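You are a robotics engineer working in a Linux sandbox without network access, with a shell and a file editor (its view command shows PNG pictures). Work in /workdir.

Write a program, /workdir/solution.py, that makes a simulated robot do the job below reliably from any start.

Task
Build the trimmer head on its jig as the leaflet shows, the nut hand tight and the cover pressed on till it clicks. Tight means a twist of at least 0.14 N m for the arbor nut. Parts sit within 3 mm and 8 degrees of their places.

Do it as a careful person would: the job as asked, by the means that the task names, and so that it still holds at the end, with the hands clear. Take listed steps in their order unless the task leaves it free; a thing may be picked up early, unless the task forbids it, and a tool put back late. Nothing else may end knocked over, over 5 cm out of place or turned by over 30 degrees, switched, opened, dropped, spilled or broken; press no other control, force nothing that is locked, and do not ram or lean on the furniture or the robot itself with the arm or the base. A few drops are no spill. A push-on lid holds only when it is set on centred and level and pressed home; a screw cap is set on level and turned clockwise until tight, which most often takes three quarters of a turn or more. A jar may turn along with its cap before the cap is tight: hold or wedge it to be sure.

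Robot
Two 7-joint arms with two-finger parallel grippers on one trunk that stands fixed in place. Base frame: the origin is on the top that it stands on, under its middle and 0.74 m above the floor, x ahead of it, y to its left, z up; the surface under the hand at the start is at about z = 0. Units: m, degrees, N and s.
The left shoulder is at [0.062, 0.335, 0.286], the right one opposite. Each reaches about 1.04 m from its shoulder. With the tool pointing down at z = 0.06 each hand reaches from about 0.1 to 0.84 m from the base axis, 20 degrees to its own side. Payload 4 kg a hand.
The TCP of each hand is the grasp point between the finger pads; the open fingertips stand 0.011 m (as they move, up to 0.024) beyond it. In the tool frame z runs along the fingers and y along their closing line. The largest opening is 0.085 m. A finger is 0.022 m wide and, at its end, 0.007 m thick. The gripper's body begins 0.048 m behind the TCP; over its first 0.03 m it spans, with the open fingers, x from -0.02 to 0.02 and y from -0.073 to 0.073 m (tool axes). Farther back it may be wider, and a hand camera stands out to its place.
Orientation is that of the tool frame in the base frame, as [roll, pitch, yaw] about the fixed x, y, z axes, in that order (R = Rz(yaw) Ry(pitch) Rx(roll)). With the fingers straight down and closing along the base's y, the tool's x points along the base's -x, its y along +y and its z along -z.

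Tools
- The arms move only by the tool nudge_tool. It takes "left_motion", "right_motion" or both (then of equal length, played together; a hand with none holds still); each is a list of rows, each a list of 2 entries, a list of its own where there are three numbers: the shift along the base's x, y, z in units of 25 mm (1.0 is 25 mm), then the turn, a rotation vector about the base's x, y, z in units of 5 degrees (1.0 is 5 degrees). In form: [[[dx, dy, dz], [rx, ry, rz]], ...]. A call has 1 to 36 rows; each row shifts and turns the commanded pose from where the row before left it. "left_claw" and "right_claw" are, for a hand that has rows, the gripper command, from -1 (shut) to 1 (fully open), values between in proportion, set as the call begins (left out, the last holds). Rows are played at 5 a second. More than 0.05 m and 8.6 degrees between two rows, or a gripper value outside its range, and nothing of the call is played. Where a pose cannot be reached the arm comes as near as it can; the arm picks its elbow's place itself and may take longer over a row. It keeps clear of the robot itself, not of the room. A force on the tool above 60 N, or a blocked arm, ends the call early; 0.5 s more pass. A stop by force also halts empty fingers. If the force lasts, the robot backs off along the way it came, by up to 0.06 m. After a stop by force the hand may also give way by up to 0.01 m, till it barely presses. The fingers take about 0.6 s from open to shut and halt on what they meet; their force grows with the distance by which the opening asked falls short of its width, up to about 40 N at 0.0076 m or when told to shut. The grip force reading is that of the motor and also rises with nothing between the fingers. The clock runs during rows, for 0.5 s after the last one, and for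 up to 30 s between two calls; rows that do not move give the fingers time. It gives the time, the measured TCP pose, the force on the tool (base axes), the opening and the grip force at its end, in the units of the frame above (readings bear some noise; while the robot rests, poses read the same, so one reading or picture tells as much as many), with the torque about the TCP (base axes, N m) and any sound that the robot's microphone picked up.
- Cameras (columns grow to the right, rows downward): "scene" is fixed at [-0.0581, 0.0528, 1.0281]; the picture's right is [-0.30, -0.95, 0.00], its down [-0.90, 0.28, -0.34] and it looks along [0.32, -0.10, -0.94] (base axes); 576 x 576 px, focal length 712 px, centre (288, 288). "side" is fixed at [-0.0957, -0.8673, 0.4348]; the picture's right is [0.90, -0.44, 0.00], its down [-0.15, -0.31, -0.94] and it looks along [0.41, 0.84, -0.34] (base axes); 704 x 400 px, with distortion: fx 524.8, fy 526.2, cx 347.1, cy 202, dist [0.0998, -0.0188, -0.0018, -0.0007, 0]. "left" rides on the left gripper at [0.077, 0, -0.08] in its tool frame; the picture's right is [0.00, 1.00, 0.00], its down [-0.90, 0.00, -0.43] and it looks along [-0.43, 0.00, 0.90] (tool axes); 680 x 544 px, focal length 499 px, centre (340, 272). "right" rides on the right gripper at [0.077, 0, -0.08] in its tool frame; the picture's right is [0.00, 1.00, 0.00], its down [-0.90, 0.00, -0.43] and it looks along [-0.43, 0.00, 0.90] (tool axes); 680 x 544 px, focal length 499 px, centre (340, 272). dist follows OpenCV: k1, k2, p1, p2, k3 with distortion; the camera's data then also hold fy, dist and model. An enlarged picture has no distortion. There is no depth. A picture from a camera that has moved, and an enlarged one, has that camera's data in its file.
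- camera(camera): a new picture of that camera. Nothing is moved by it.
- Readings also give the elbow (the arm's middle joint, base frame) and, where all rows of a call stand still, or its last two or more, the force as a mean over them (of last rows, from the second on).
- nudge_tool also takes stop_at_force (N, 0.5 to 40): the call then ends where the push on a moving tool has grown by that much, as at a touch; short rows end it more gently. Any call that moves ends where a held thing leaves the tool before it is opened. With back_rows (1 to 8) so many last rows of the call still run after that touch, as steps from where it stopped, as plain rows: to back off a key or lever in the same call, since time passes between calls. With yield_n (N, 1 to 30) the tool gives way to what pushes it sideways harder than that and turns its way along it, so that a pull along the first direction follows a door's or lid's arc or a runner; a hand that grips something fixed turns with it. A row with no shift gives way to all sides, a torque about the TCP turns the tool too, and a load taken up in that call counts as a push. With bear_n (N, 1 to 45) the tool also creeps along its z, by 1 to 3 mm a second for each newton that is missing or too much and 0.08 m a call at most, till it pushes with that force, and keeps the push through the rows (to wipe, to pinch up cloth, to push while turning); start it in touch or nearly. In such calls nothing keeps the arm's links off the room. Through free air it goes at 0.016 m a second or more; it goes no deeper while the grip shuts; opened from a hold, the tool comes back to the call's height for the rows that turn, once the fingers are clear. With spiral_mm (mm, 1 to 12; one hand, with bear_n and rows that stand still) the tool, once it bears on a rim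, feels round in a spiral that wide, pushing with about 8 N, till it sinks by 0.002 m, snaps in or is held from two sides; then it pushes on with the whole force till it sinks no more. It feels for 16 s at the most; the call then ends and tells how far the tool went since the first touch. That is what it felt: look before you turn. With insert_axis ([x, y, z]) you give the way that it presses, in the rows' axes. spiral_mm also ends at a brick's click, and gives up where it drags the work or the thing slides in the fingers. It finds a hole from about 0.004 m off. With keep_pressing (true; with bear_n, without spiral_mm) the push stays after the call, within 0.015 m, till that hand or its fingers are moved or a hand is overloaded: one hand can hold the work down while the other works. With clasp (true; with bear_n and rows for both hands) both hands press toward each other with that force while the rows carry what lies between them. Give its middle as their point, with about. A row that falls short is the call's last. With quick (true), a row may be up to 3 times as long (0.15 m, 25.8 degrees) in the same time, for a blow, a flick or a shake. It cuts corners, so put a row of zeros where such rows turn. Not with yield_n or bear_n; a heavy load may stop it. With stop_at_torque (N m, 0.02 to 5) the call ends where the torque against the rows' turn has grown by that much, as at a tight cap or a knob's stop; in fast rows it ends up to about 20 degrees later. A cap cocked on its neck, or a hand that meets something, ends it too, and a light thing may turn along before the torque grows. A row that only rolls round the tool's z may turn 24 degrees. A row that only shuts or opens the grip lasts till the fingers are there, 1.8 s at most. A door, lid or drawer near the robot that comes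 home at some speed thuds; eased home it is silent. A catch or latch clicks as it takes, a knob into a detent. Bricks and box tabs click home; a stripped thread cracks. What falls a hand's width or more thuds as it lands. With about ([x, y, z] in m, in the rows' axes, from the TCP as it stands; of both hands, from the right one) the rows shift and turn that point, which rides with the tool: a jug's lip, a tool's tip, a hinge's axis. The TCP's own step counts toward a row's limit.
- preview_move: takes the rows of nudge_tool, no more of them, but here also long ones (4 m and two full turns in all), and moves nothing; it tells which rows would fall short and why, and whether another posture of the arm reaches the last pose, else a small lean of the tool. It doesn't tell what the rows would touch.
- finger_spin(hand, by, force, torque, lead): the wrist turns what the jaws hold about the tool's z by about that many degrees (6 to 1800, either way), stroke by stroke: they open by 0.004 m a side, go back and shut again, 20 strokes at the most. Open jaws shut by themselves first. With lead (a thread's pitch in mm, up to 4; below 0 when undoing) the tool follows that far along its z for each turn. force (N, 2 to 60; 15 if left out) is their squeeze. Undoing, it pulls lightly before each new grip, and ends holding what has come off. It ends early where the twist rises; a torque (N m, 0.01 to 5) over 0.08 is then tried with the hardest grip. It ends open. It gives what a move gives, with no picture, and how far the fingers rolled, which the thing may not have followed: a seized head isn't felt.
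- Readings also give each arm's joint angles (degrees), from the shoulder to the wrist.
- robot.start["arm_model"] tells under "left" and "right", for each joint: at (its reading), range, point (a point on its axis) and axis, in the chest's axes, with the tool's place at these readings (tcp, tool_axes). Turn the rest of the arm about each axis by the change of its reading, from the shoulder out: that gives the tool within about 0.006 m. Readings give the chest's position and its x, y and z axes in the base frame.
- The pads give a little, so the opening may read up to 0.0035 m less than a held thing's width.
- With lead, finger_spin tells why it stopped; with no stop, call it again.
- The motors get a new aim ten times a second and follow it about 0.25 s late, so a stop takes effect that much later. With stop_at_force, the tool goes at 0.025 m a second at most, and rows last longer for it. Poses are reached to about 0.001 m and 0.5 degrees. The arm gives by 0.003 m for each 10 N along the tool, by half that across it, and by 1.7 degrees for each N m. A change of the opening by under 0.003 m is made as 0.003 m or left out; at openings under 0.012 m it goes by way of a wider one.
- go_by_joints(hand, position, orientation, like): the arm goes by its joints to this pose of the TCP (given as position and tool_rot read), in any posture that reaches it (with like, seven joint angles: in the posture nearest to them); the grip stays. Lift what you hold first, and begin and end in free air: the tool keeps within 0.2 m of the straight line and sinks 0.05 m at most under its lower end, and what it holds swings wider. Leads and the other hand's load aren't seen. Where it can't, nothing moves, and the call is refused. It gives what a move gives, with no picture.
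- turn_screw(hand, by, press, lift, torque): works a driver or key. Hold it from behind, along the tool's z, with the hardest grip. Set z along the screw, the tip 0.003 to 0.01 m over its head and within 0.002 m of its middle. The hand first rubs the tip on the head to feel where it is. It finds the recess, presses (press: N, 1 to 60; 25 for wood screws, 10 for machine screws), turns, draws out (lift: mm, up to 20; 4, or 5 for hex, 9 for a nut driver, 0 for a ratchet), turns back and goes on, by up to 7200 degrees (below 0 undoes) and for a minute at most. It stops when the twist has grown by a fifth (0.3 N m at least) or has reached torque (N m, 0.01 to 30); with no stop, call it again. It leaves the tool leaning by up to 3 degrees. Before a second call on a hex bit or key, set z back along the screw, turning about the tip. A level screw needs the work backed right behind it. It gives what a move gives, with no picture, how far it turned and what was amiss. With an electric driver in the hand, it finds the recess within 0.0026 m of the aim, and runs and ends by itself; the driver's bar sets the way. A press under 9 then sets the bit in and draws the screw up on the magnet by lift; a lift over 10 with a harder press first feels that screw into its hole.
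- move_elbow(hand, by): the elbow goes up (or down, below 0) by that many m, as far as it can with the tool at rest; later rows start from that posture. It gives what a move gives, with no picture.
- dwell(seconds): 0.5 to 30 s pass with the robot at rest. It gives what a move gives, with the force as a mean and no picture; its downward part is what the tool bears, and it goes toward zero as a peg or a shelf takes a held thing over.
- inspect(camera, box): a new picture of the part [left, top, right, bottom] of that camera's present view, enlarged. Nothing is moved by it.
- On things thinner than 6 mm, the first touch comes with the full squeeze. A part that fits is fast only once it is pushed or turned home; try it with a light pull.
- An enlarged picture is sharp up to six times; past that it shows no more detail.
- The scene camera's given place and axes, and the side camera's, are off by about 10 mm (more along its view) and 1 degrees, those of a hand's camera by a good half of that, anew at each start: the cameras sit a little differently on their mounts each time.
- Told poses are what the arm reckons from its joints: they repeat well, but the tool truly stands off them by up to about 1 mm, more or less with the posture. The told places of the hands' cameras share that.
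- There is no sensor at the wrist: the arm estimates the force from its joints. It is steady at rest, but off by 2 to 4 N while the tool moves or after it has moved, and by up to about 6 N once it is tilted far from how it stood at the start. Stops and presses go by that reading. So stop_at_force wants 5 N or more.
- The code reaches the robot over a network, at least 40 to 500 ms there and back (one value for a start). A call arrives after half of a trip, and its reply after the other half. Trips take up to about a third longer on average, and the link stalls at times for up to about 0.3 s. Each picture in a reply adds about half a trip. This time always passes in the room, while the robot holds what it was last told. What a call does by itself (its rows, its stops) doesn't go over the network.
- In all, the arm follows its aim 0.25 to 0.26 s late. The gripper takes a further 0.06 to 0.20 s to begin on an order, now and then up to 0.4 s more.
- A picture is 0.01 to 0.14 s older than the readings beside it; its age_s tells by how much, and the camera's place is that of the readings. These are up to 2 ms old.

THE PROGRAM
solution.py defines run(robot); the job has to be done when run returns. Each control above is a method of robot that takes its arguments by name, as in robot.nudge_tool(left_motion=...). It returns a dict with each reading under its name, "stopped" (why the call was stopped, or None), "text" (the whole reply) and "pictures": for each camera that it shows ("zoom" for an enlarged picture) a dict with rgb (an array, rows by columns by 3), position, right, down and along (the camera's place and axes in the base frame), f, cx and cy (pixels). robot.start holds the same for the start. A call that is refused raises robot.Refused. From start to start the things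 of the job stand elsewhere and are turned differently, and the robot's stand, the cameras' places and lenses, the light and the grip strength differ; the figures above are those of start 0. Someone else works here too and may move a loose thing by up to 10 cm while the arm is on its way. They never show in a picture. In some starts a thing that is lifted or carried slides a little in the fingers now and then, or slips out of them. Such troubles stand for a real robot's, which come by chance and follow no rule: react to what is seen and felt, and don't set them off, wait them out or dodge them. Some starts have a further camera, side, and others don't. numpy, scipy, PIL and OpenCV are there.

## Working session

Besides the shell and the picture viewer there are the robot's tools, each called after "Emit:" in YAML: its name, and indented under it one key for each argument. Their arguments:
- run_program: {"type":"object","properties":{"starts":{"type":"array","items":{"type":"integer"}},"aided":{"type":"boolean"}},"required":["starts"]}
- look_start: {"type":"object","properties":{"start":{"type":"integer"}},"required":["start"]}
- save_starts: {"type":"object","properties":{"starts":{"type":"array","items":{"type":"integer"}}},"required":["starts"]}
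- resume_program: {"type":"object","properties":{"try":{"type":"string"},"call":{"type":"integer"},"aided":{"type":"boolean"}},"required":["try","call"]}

Start 0 reads:
time_s: 0.0
left_position: [0.3597, 0.1093, 0.3652]
left_tool_rot: [-180.0, -0.1, 179.9]
left_contact_force: [0.0, 0.0, 0.0]
left_wrist_torque: [0.0, 0.0, 0.0]
left_grip_width: 0.0853
left_grip_force: 0.0
left_joint angles: [18.4, 9.2, -21.3, 86.4, 3.3, 85.1, 140.3]
left_elbow: [0.1241, 0.3149, 0.702]
right_position: [0.4194, -0.189, 0.352]
right_tool_rot: [-180.0, 0.1, 180.0]
right_contact_force: [0.0, 0.0, 0.0]
right_wrist_torque: [0.0, 0.0, 0.0]
right_grip_width: 0.0853
right_grip_force: 0.0
right_joint angles: [-22.3, 18.6, -60.2, 85.6, 16.1, 85.0, 142.0]
right_elbow: [0.176, -0.3871, 0.6859]
chest position: [0.0, -0.0, 0.2858]
chest axes: [[1.0, 0.0, 0.0], [0.0, 1.0, 0.0], [0.0, 0.0, 1.0]]
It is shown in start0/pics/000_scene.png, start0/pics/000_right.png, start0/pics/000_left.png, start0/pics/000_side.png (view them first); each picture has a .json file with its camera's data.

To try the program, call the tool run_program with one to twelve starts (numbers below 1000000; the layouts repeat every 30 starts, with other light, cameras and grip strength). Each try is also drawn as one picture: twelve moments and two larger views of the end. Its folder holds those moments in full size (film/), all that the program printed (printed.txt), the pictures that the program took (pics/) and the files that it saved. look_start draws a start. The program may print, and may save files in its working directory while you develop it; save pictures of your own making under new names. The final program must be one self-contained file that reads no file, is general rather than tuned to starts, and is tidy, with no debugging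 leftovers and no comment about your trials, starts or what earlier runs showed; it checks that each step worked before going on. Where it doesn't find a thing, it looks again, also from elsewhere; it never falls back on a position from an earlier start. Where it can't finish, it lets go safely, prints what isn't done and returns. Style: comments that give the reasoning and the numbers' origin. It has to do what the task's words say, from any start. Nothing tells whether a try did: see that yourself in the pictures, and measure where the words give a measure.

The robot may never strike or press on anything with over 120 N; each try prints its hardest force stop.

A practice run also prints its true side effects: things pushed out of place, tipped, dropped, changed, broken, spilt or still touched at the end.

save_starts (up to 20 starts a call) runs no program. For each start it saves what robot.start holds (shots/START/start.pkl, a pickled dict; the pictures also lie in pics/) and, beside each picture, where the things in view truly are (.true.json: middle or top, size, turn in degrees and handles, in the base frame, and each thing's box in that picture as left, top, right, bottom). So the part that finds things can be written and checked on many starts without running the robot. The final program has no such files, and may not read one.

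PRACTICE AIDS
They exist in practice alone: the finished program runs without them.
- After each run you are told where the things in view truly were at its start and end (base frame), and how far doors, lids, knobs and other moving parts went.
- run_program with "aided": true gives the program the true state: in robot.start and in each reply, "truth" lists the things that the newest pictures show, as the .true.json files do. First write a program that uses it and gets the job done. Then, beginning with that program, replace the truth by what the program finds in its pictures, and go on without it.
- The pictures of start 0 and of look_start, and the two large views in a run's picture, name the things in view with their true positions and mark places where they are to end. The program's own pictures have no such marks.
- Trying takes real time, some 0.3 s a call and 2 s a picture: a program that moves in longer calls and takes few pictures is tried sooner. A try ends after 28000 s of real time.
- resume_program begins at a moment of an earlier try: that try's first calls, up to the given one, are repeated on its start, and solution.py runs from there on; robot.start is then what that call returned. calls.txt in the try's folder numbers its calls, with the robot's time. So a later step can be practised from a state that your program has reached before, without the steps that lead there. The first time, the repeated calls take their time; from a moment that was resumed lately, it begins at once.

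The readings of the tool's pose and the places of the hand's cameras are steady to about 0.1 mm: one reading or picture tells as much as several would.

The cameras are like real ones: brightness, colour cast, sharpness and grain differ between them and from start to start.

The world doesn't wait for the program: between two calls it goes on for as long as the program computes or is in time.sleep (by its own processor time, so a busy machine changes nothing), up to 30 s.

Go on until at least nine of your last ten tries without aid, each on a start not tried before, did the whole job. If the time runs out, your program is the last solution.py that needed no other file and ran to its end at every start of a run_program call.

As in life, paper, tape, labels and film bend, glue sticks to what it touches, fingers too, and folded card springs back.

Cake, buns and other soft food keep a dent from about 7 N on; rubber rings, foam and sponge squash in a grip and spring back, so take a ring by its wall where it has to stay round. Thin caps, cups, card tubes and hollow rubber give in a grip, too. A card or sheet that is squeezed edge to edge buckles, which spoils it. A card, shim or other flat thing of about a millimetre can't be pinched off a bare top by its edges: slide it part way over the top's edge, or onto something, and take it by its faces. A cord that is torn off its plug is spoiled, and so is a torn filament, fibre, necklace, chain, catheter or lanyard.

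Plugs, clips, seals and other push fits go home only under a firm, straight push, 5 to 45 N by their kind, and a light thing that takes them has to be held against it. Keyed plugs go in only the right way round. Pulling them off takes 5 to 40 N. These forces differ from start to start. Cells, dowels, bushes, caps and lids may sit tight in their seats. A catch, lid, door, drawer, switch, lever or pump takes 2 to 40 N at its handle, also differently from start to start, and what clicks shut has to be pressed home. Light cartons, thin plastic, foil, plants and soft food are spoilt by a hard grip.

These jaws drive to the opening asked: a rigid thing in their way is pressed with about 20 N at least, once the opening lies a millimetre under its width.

```bash
cd /workdir && ls -laR . | head -50 && for f in start0/pics/*.json; do echo $f; cat $f; echo; done; nproc; python3 -c "import cv2, scipy, numpy; print(cv2.__version__, scipy.__version__, numpy.__version__)"
```

```text
.:
total 16
drwxr-xr-x  4 agent agent 4096 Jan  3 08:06 .
drwxr-xr-x 22 root  root  4096 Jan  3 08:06 ..
drwxr-xr-x  2 agent agent 4096 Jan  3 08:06 pics
drwxr-xr-x  3 agent agent 4096 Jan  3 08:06 start0

./pics:
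total 8
drwxr-xr-x 2 agent agent 4096 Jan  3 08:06 .
drwxr-xr-x 4 agent agent 4096 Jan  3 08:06 ..

./start0:
total 12
drwxr-xr-x 3 agent agent 4096 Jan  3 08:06 .
drwxr-xr-x 4 agent agent 4096 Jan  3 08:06 ..
drwxr-xr-x 2 agent agent 4096 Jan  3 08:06 pics

./start0/pics:
total 1616
drwxr-xr-x 2 agent agent   4096 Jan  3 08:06 .
drwxr-xr-x 3 agent agent   4096 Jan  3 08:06 ..
-rw-r--r-- 1 agent agent    193 Jan  1  1970 000_left.json
-rw-r--r-- 1 agent agent 380451 Jan  1  1970 000_left.png
-rw-r--r-- 1 agent agent    196 Jan  1  1970 000_right.json
-rw-r--r-- 1 agent agent 425856 Jan  1  1970 000_right.png
-rw-r--r-- 1 agent agent    200 Jan  1  1970 000_scene.json
-rw-r--r-- 1 agent agent 438505 Jan  1  1970 000_scene.png
-rw-r--r-- 1 agent agent    279 Jan  1  1970 000_side.json
-rw-r--r-- 1 agent agent 378256 Jan  1  1970 000_side.png
start0/pics/000_left.json
{"position": [0.2849, 0.1096, 0.4459], "right": [0.0012, 1.0, 0.0006], "down": [0.9034, -0.0013, 0.4289], "along": [0.4289, -0.0, -0.9034], "f": 498.8, "cx": 340.0, "cy": 272.0, "age_s": 0.028}
start0/pics/000_right.json
{"position": [0.3419, -0.1906, 0.4303], "right": [-0.0009, 1.0, 0.0012], "down": [0.9025, 0.0003, 0.4308], "along": [0.4308, 0.0014, -0.9025], "f": 498.8, "cx": 340.0, "cy": 272.0, "age_s": 0.027}
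start0/pics/000_scene.json
{"position": [-0.0581, 0.0528, 1.0281], "right": [-0.3004, -0.9538, 0.0], "down": [-0.8973, 0.2826, -0.3391], "along": [0.3234, -0.1019, -0.9407], "f": 711.9, "cx": 288.0, "cy": 288.0, "age_s": 0.065}
start0/pics/000_side.json
{"position": [-0.0957, -0.8673, 0.4348], "right": [0.8986, -0.4388, 0.0], "down": [-0.1494, -0.306, -0.9402], "along": [0.4125, 0.8449, -0.3405], "f": 524.8, "cx": 347.1, "cy": 202.0, "fy": 526.2, "dist": [0.0998, -0.0188, -0.0018, -0.0007, 0], "model": "radial", "age_s": 0.102}
2
4.12.0 1.16.1 2.3.5
```

View /workdir/start0/pics/000_scene.png

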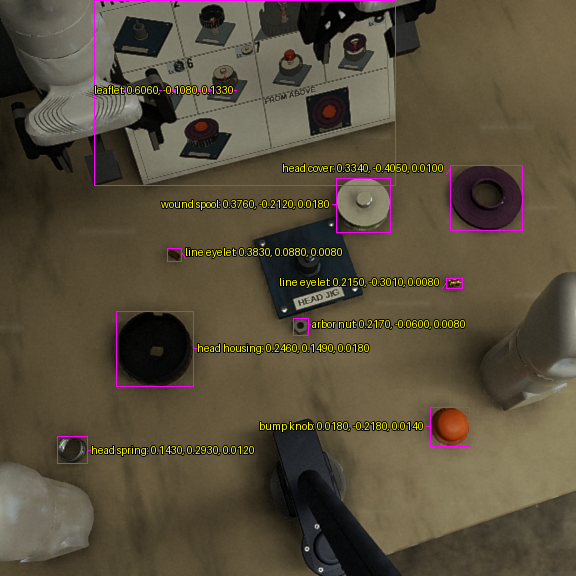

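View /workdir/start0/pics/000_right.png

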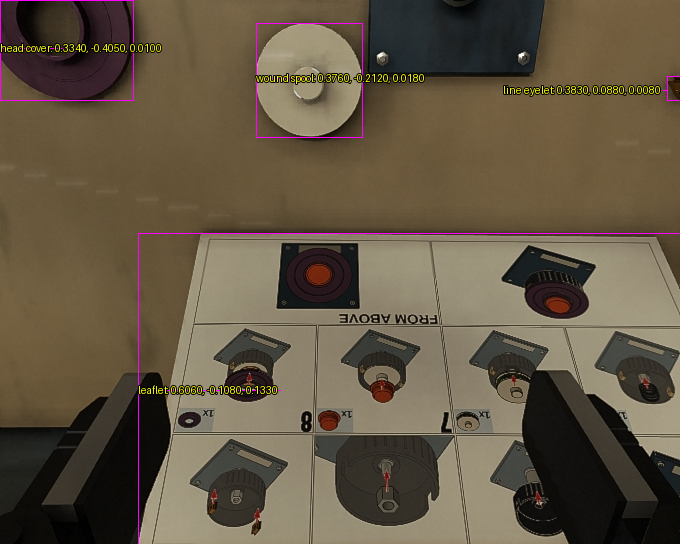

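View /workdir/start0/pics/000_left.png

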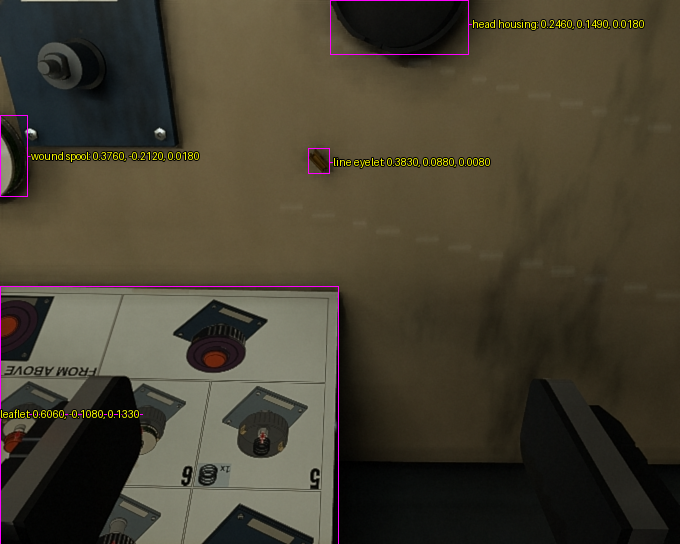

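View /workdir/start0/pics/000_side.png

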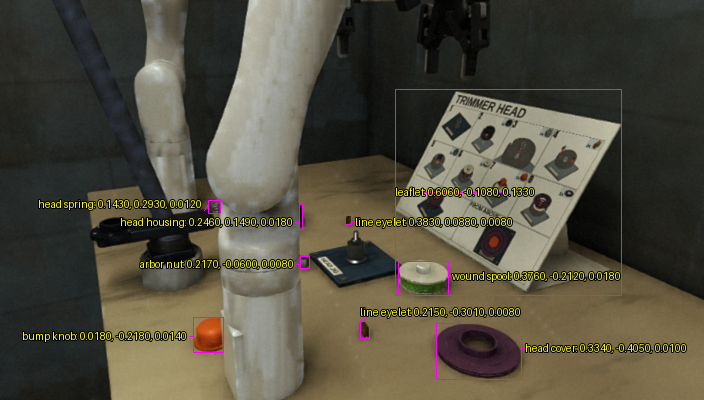

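Emit:
save_starts:
  starts: [0,1,2,3,4,5,6,7,8,9,10,11,12,13,14,15,16,17,18,19]

```text
shots/0: start.pkl, pics/000_scene.true.json, pics/000_right.true.json, pics/000_left.true.json, pics/000_side.true.json
shots/1: start.pkl, pics/000_scene.true.json, pics/000_right.true.json, pics/000_left.true.json, pics/000_side.true.json
shots/2: start.pkl, pics/000_scene.true.json, pics/000_right.true.json, pics/000_left.true.json, pics/000_side.true.json
shots/3: start.pkl, pics/000_scene.true.json, pics/000_right.true.json, pics/000_left.true.json, pics/000_side.true.json
shots/4: start.pkl, pics/000_scene.true.json, pics/000_right.true.json, pics/000_left.true.json, pics/000_side.true.json
shots/5: start.pkl, pics/000_scene.true.json, pics/000_right.true.json, pics/000_left.true.json, pics/000_side.true.json
shots/6: start.pkl, pics/000_scene.true.json, pics/000_right.true.json, pics/000_left.true.json, pics/000_side.true.json
shots/7: start.pkl, pics/000_scene.true.json, pics/000_right.true.json, pics/000_left.true.json, pics/000_side.true.json
shots/8: start.pkl, pics/000_scene.true.json, pics/000_right.true.json, pics/000_left.true.json, pics/000_side.true.json
shots/9: start.pkl, pics/000_scene.true.json, pics/000_right.true.json, pics/000_left.true.json, pics/000_side.true.json
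shots/10: start.pkl, pics/000_scene.true.json, pics/000_right.true.json, pics/000_left.true.json, pics/000_side.true.json
shots/11: start.pkl, pics/000_scene.true.json, pics/000_right.true.json, pics/000_left.true.json, pics/000_side.true.json
shots/12: start.pkl, pics/000_scene.true.json, pics/000_right.true.json, pics/000_left.true.json, pics/000_side.true.json
shots/13: start.pkl, pics/000_scene.true.json, pics/000_right.true.json, pics/000_left.true.json, pics/000_side.true.json
shots/14: start.pkl, pics/000_scene.true.json, pics/000_right.true.json, pics/000_left.true.json, pics/000_side.true.json
shots/15: start.pkl, pics/000_scene.true.json, pics/000_right.true.json, pics/000_left.true.json, pics/000_side.true.json
shots/16: start.pkl, pics/000_scene.true.json, pics/000_right.true.json, pics/000_left.true.json, pics/000_side.true.json
shots/17: start.pkl, pics/000_scene.true.json, pics/000_right.true.json, pics/000_left.true.json, pics/000_side.true.json
shots/18: start.pkl, pics/000_scene.true.json, pics/000_right.true.json, pics/000_left.true.json, pics/000_side.true.json
shots/19: start.pkl, pics/000_scene.true.json, pics/000_right.true.json, pics/000_left.true.json, pics/000_side.true.json
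```

Emit:
save_starts:
  starts: [20,21,22,23,24,25,26,27,28,29]

```text
shots/20: start.pkl, pics/000_scene.true.json, pics/000_right.true.json, pics/000_left.true.json, pics/000_side.true.json
shots/21: start.pkl, pics/000_scene.true.json, pics/000_right.true.json, pics/000_left.true.json, pics/000_side.true.json
shots/22: start.pkl, pics/000_scene.true.json, pics/000_right.true.json, pics/000_left.true.json, pics/000_side.true.json
shots/23: start.pkl, pics/000_scene.true.json, pics/000_right.true.json, pics/000_left.true.json, pics/000_side.true.json
shots/24: start.pkl, pics/000_scene.true.json, pics/000_right.true.json, pics/000_left.true.json, pics/000_side.true.json
shots/25: start.pkl, pics/000_scene.true.json, pics/000_right.true.json, pics/000_left.true.json, pics/000_side.true.json
shots/26: start.pkl, pics/000_scene.true.json, pics/000_right.true.json, pics/000_left.true.json, pics/000_side.true.json
shots/27: start.pkl, pics/000_scene.true.json, pics/000_right.true.json, pics/000_left.true.json, pics/000_side.true.json
shots/28: start.pkl, pics/000_scene.true.json, pics/000_right.true.json, pics/000_left.true.json, pics/000_side.true.json
shots/29: start.pkl, pics/000_scene.true.json, pics/000_right.true.json, pics/000_left.true.json, pics/000_side.true.json
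```

```bash
cd /workdir && ls shots/0/pics; cat shots/0/pics/000_scene.true.json; echo; python3 -c "
import pickle
d=pickle.load(open('shots/0/start.pkl','rb'))
for k,v in d.items():
    if k=='pictures':
        for c,p in v.items(): print(c,{a:(b if a!='rgb' else b.shape) for a,b in p.items()})
    else: print(k,':',v)
"
python3 - <<'E'
import pickle, numpy as np, cv2
for g in range(3):
    ims=[]
    for s in range(g*12,min(30,g*12+12)):
        d=pickle.load(open(f'/workdir/shots/{s}/start.pkl','rb'))
        im=d['pictures']['scene']['rgb'][:,:,::-1].copy()
        print(s,im.shape,list(d['pictures']),np.round(d['pictures']['scene']['position'],2),d['pictures']['scene']['f'],d['left_position'],d['right_position'],d['chest position'])
        im=cv2.resize(im,(500,500))
        cv2.putText(im,str(s),(5,25),0,1,(0,255,255),2)
        ims.append(im)
    while len(ims)%4: ims.append(np.zeros_like(ims[0]))
    cv2.imwrite(f'/workdir/pics/m{g}.png',np.vstack([np.hstack(ims[i:i+4]) for i in range(0,len(ims),4)]))
E
```

```text
000_left.json
000_left.png
000_left.true.json
000_right.json
000_right.png
000_right.true.json
000_scene.json
000_scene.png
000_scene.true.json
000_side.json
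000_side.png
000_side.true.json
{"time_s": 0.0, "things": [{"name": "head housing", "centre": [0.246, 0.149, 0.018], "size": [0.099, 0.104, 0.036], "yaw": 158.0, "tilt": 0, "foot_top_z": [0.0, 0.036], "box": [116, 311, 193, 386]}, {"name": "line eyelet", "centre": [0.215, -0.301, 0.008], "size": [0.007, 0.018, 0.016], "yaw": 174.0, "tilt": 0, "foot_top_z": [0.0, 0.016], "box": [446, 278, 462, 288]}, {"name": "line eyelet", "centre": [0.383, 0.088, 0.008], "size": [0.007, 0.018, 0.016], "yaw": 132.0, "tilt": 0, "foot_top_z": [0.0, 0.016], "box": [167, 248, 181, 261]}, {"name": "head spring", "centre": [0.143, 0.293, 0.012], "size": [0.034, 0.034, 0.024], "yaw": -135.0, "tilt": 0, "foot_top_z": [0.0, 0.024], "box": [57, 436, 87, 463]}, {"name": "wound spool", "centre": [0.376, -0.212, 0.018], "size": [0.08, 0.08, 0.035], "yaw": 178.0, "tilt": 0, "foot_top_z": [0.0, 0.035], "box": [336, 178, 390, 232]}, {"name": "bump knob", "centre": [0.018, -0.218, 0.014], "size": [0.053, 0.053, 0.028], "yaw": 175.0, "tilt": 0, "foot_top_z": [0.0, 0.028], "box": [430, 407, 469, 446]}, {"name": "arbor nut", "centre": [0.217, -0.06, 0.008], "size": [0.019, 0.022, 0.016], "yaw": -58.0, "tilt": 0, "foot_top_z": [0.0, 0.016], "box": [293, 318, 308, 335]}, {"name": "head cover", "centre": [0.334, -0.405, 0.01], "size": [0.11, 0.11, 0.019], "yaw": -83.0, "tilt": 0, "foot_top_z": [0.0, 0.019], "box": [450, 165, 522, 230]}, {"name": "leaflet", "centre": [0.606, -0.108, 0.133], "size": [0.42, 0.193, 0.265], "yaw": -91.0, "tilt": 0, "foot_top_z": [0.0, 0.265], "box": [94, 0, 395, 185]}]}
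stopped : None
text : time_s: 0.0
left_position: [0.3597, 0.1093, 0.3652]
left_tool_rot: [-180.0, -0.1, 179.9]
left_contact_force: [0.0, 0.0, 0.0]
left_wrist_torque: [0.0, 0.0, 0.0]
left_grip_width: 0.0853
left_grip_force: 0.0
left_joint angles: [18.4, 9.2, -21.3, 86.4, 3.3, 85.1, 140.3]
left_elbow: [0.1241, 0.3149, 0.702]
right_position: [0.4194, -0.189, 0.352]
right_tool_rot: [-180.0, 0.1, 180.0]
right_contact_force: [0.0, 0.0, 0.0]
right_wrist_torque: [0.0, 0.0, 0.0]
right_grip_width: 0.0853
right_grip_force: 0.0
right_joint angles: [-22.3, 18.6, -60.2, 85.6, 16.1, 85.0, 142.0]
right_elbow: [0.176, -0.3871, 0.6859]
chest position: [0.0, -0.0, 0.2858]
chest axes: [[1.0, 0.0, 0.0], [0.0, 1.0, 0.0], [0.0, 0.0, 1.0]]
time_s : 0.0
left_position : [0.3597, 0.1093, 0.3652]
left_tool_rot : [-180.0, -0.1, 179.9]
left_contact_force : [0.0, 0.0, 0.0]
left_wrist_torque : [0.0, 0.0, 0.0]
left_grip_width : 0.0853
left_grip_force : 0.0
left_joint angles : [18.4, 9.2, -21.3, 86.4, 3.3, 85.1, 140.3]
left_elbow : [0.1241, 0.3149, 0.702]
right_position : [0.4194, -0.189, 0.352]
right_tool_rot : [-180.0, 0.1, 180.0]
right_contact_force : [0.0, 0.0, 0.0]
right_wrist_torque : [0.0, 0.0, 0.0]
right_grip_width : 0.0853
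right_grip_force : 0.0
right_joint angles : [-22.3, 18.6, -60.2, 85.6, 16.1, 85.0, 142.0]
right_elbow : [0.176, -0.3871, 0.6859]
chest position : [0.0, -0.0, 0.2858]
chest axes : [[1.0, 0.0, 0.0], [0.0, 1.0, 0.0], [0.0, 0.0, 1.0]]
scene {'position': array([-0.0581,  0.0528,  1.0281]), 'right': array([-0.3004, -0.9538,  0.    ]), 'down': array([-0.8973,  0.2826, -0.3391]), 'along': array([ 0.3234, -0.1019, -0.9407]), 'f': 711.9, 'cx': 288.0, 'cy': 288.0, 'age_s': 0.065, 'rgb': (576, 576, 3)}
right {'position': array([ 0.3419, -0.1906,  0.4303]), 'right': array([-9.0e-04,  1.0e+00,  1.2e-03]), 'down': array([9.025e-01, 3.000e-04, 4.308e-01]), 'along': array([ 0.4308,  0.0014, -0.9025]), 'f': 498.8, 'cx': 340.0, 'cy': 272.0, 'age_s': 0.027, 'rgb': (544, 680, 3)}
left {'position': array([0.2849, 0.1096, 0.4459]), 'right': array([1.2e-03, 1.0e+00, 6.0e-04]), 'down': array([ 0.9034, -0.0013,  0.4289]), 'along': array([ 0.4289, -0.    , -0.9034]), 'f': 498.8, 'cx': 340.0, 'cy': 272.0, 'age_s': 0.028, 'rgb': (544, 680, 3)}
side {'position': array([-0.0957, -0.8673,  0.4348]), 'right': array([ 0.8986, -0.4388,  0.    ]), 'down': array([-0.1494, -0.306 , -0.9402]), 'along': array([ 0.4125,  0.8449, -0.3405]), 'f': 524.8, 'cx': 347.1, 'cy': 202.0, 'fy': 526.2, 'dist': array([ 0.0998, -0.0188, -0.0018, -0.0007,  0.    ]), 'model': 'radial', 'age_s': 0.102, 'rgb': (400, 704, 3)}
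arm_model : {'left': {'at': [18.42, 9.23, -21.34, 86.38, 3.33, 85.08, 140.34], 'range': [[-175.0, 175.0], [-126.0, 126.0], [-175.0, 175.0], [2.0, 145.0], [-175.0, 175.0], [-117.0, 117.0], [-175.0, 175.0]], 'point': [[0.06, 0.33, -0.1283], [0.0617, 0.3351, 0.0], [0.0957, 0.3305, 0.2077], [0.1237, 0.3149, 0.4157], [0.2791, 0.1771, 0.398], [0.3601, 0.1094, 0.3888], [0.3598, 0.1093, 0.2214]], 'axis': [[0.0, 0.0, -1.0], [0.316, 0.9487, 0.0], [0.1521, -0.0507, 0.9871], [0.6351, 0.7702, -0.0583], [0.7654, -0.6377, -0.0867], [0.6401, 0.7683, -0.0006], [-0.0011, 0.0002, -1.0]], 'slides': [False, False, False, False, False, False, False], 'tcp': [0.3597, 0.1093, 0.0793], 'tool_axes': [[-1.0, 0.0024, 0.0011], [0.0024, 1.0, 0.0002], [-0.0011, 0.0002, -1.0]]}, 'right': {'at': [-22.32, 18.59, -60.21, 85.6, 16.12, 85.04, 142.02], 'range': [[-175.0, 175.0], [-126.0, 126.0], [-175.0, 175.0], [2.0, 145.0], [-175.0, 175.0], [-117.0, 117.0], [-175.0, 175.0]], 'point': [[0.06, -0.33, -0.1283], [0.058, -0.335, 0.0], [0.1176, -0.3663, 0.1994], [0.176, -0.3869, 0.4006], [0.336, -0.2542, 0.3846], [0.4191, -0.1891, 0.3756], [0.4192, -0.1889, 0.2082]], 'axis': [[0.0, 0.0, 1.0], [0.3797, 0.9251, 0.0], [-0.2949, 0.121, -0.9478], [-0.5723, 0.772, 0.2766], [-0.7855, -0.6129, 0.0851], [-0.6152, 0.7884, 0.0], [-0.001, -0.0008, 1.0]], 'slides': [False, False, False, False, False, False, False], 'tcp': [0.4193, -0.1888, 0.0661], 'tool_axes': [[-1.0, 0.0003, -0.001], [0.0003, 1.0, 0.0008], [0.001, 0.0008, -1.0]]}}
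0 (576, 576, 3) ['scene', 'right', 'left', 'side'] [-0.06  0.05  1.03] 711.9 [0.3597, 0.1093, 0.3652] [0.4194, -0.189, 0.352] [0.0, -0.0, 0.2858]
1 (576, 576, 3) ['scene', 'right', 'left', 'side'] [0.57 0.37 1.04] 672.2 [0.4901, 0.2346, 0.2818] [0.4536, -0.0765, 0.3363] [0.0001, 0.0001, 0.2858]
2 (576, 576, 3) ['scene', 'right', 'left', 'side'] [0.13 0.3  0.95] 699.6 [0.4358, 0.3244, 0.3577] [0.4354, -0.1459, 0.3144] [-0.0002, -0.0001, 0.2859]
3 (576, 576, 3) ['scene', 'right', 'left', 'side'] [ 0.1  -0.03  1.05] 496.6 [0.5387, 0.0699, 0.298] [0.529, -0.3951, 0.3079] [-0.0, -0.0001, 0.2858]
4 (576, 576, 3) ['scene', 'right', 'left', 'side'] [-0.   -0.04  1.12] 682.9 [0.4595, -0.0005, 0.3735] [0.4209, -0.4294, 0.2649] [-0.0001, -0.0001, 0.2859]
5 (576, 576, 3) ['scene', 'right', 'left', 'side'] [0.46 0.19 1.08] 552.7 [0.4115, 0.2056, 0.3437] [0.4301, -0.1625, 0.3066] [0.0001, 0.0, 0.2857]
6 (576, 576, 3) ['scene', 'right', 'left', 'side'] [ 0.05 -0.07  1.04] 713.0 [0.4482, 0.1022, 0.3014] [0.4566, -0.2952, 0.3176] [0.0001, -0.0, 0.2857]
7 (576, 576, 3) ['scene', 'right', 'left', 'side'] [0.06 0.12 1.1 ] 588.7 [0.4314, 0.1593, 0.346] [0.4225, -0.1823, 0.3257] [-0.0, 0.0001, 0.2857]
8 (576, 576, 3) ['scene', 'right', 'left', 'side'] [-0.09  0.17  1.  ] 607.7 [0.4089, 0.2098, 0.3127] [0.4383, -0.1383, 0.3123] [0.0001, 0.0001, 0.2859]
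9 (576, 576, 3) ['scene', 'right', 'left', 'side'] [0.08 0.1  1.11] 657.8 [0.4929, 0.37, 0.3465] [0.372, -0.0524, 0.3081] [-0.0002, 0.0001, 0.2858]
10 (576, 576, 3) ['scene', 'right', 'left', 'side'] [0.63 0.34 1.02] 635.5 [0.4109, 0.206, 0.335] [0.4201, -0.1867, 0.3513] [0.0, 0.0003, 0.2859]
11 (576, 576, 3) ['scene', 'right', 'left', 'side'] [-0.06 -0.12  1.07] 690.3 [0.4127, 0.4718, 0.3049] [0.3747, -0.035, 0.295] [-0.0, 0.0001, 0.2859]
12 (576, 576, 3) ['scene', 'right', 'left', 'side'] [-0.02  0.15  1.07] 690.2 [0.5004, 0.4162, 0.2995] [0.3725, -0.0544, 0.3421] [-0.0002, 0.0001, 0.2856]
13 (576, 576, 3) ['scene', 'right', 'left', 'side'] [-0.08  0.11  1.13] 791.3 [0.4569, 0.0506, 0.3738] [0.4574, -0.3524, 0.3028] [0.0001, -0.0001, 0.2857]
14 (576, 576, 3) ['scene', 'right', 'left', 'side'] [0.03 0.01 1.09] 602.7 [0.4701, 0.2727, 0.3416] [0.4383, -0.1389, 0.3015] [0.0001, -0.0001, 0.2857]
15 (576, 576, 3) ['scene', 'right', 'left', 'side'] [0.03 0.09 1.03] 558.3 [0.4267, 0.1713, 0.3375] [0.4802, -0.2547, 0.308] [0.0001, 0.0, 0.2858]
16 (576, 576, 3) ['scene', 'right', 'left', 'side'] [0.08 0.26 1.05] 706.5 [0.4585, 0.2911, 0.2919] [0.4357, -0.1472, 0.3541] [0.0, -0.0, 0.2858]
17 (576, 576, 3) ['scene', 'right', 'left', 'side'] [-0.05  0.07  0.99] 674.2 [0.4313, 0.1572, 0.2789] [0.4799, -0.255, 0.3041] [-0.0001, 0.0001, 0.2858]
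18 (576, 576, 3) ['scene', 'right', 'left', 'side'] [0.05 0.13 1.06] 578.3 [0.4982, 0.217, 0.3047] [0.4363, -0.1432, 0.302] [0.0, 0.0001, 0.2859]
19 (576, 576, 3) ['scene', 'right', 'left', 'side'] [0.82 0.44 1.43] 790.7 [0.4127, 0.2025, 0.3541] [0.4257, -0.1745, 0.3169] [-0.0, -0.0, 0.2858]
20 (576, 576, 3) ['scene', 'right', 'left', 'side'] [0.08 0.04 1.09] 602.5 [0.4538, 0.0725, 0.3673] [0.3972, -0.2319, 0.3719] [-0.0001, 0.0002, 0.2859]
21 (576, 576, 3) ['scene', 'right', 'left', 'side'] [-0.2   0.24  0.66] 660.2 [0.4294, 0.1642, 0.3695] [0.4164, -0.1949, 0.3139] [-0.0, 0.0, 0.2858]
22 (576, 576, 3) ['scene', 'right', 'left', 'side'] [-0.1  -0.04  1.03] 590.6 [0.4601, 0.0102, 0.3735] [0.3777, -0.2616, 0.3618] [-0.0, -0.0001, 0.2857]
23 (576, 576, 3) ['scene', 'right', 'left', 'side'] [0.73 0.42 1.09] 678.4 [0.5328, 0.4754, 0.286] [0.452, -0.0845, 0.2777] [-0.0001, -0.0001, 0.2858]
24 (576, 576, 3) ['scene', 'right', 'left', 'side'] [0.63 0.38 1.06] 523.1 [0.4625, 0.3938, 0.2874] [0.3654, -0.0861, 0.3523] [0.0, 0.0, 0.2858]
25 (576, 576, 3) ['scene', 'right', 'left', 'side'] [-0.06 -0.07  1.06] 687.4 [0.4744, 0.2654, 0.2765] [0.363, -0.0986, 0.3601] [0.0001, -0.0, 0.2857]
26 (576, 576, 3) ['scene', 'right', 'left', 'side'] [0.01 0.08 1.03] 614.6 [0.4169, 0.1939, 0.3533] [0.444, -0.1194, 0.3086] [0.0001, 0.0003, 0.2858]
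27 (576, 576, 3) ['scene', 'right', 'left', 'side'] [-0.    0.02  1.06] 664.4 [0.4331, 0.1549, 0.339] [0.4321, -0.1582, 0.2867] [0.0001, -0.0002, 0.2859]
28 (576, 576, 3) ['scene', 'right', 'left', 'side'] [-0.1   0.13  1.03] 699.2 [0.4627, 0.2862, 0.3075] [0.3739, -0.0394, 0.3732] [0.0001, 0.0001, 0.2859]
29 (576, 576, 3) ['scene', 'right', 'left', 'side'] [0.48 0.01 1.04] 544.5 [0.4183, 0.1902, 0.3259] [0.4274, -0.1699, 0.2944] [0.0001, 0.0, 0.2857]
```

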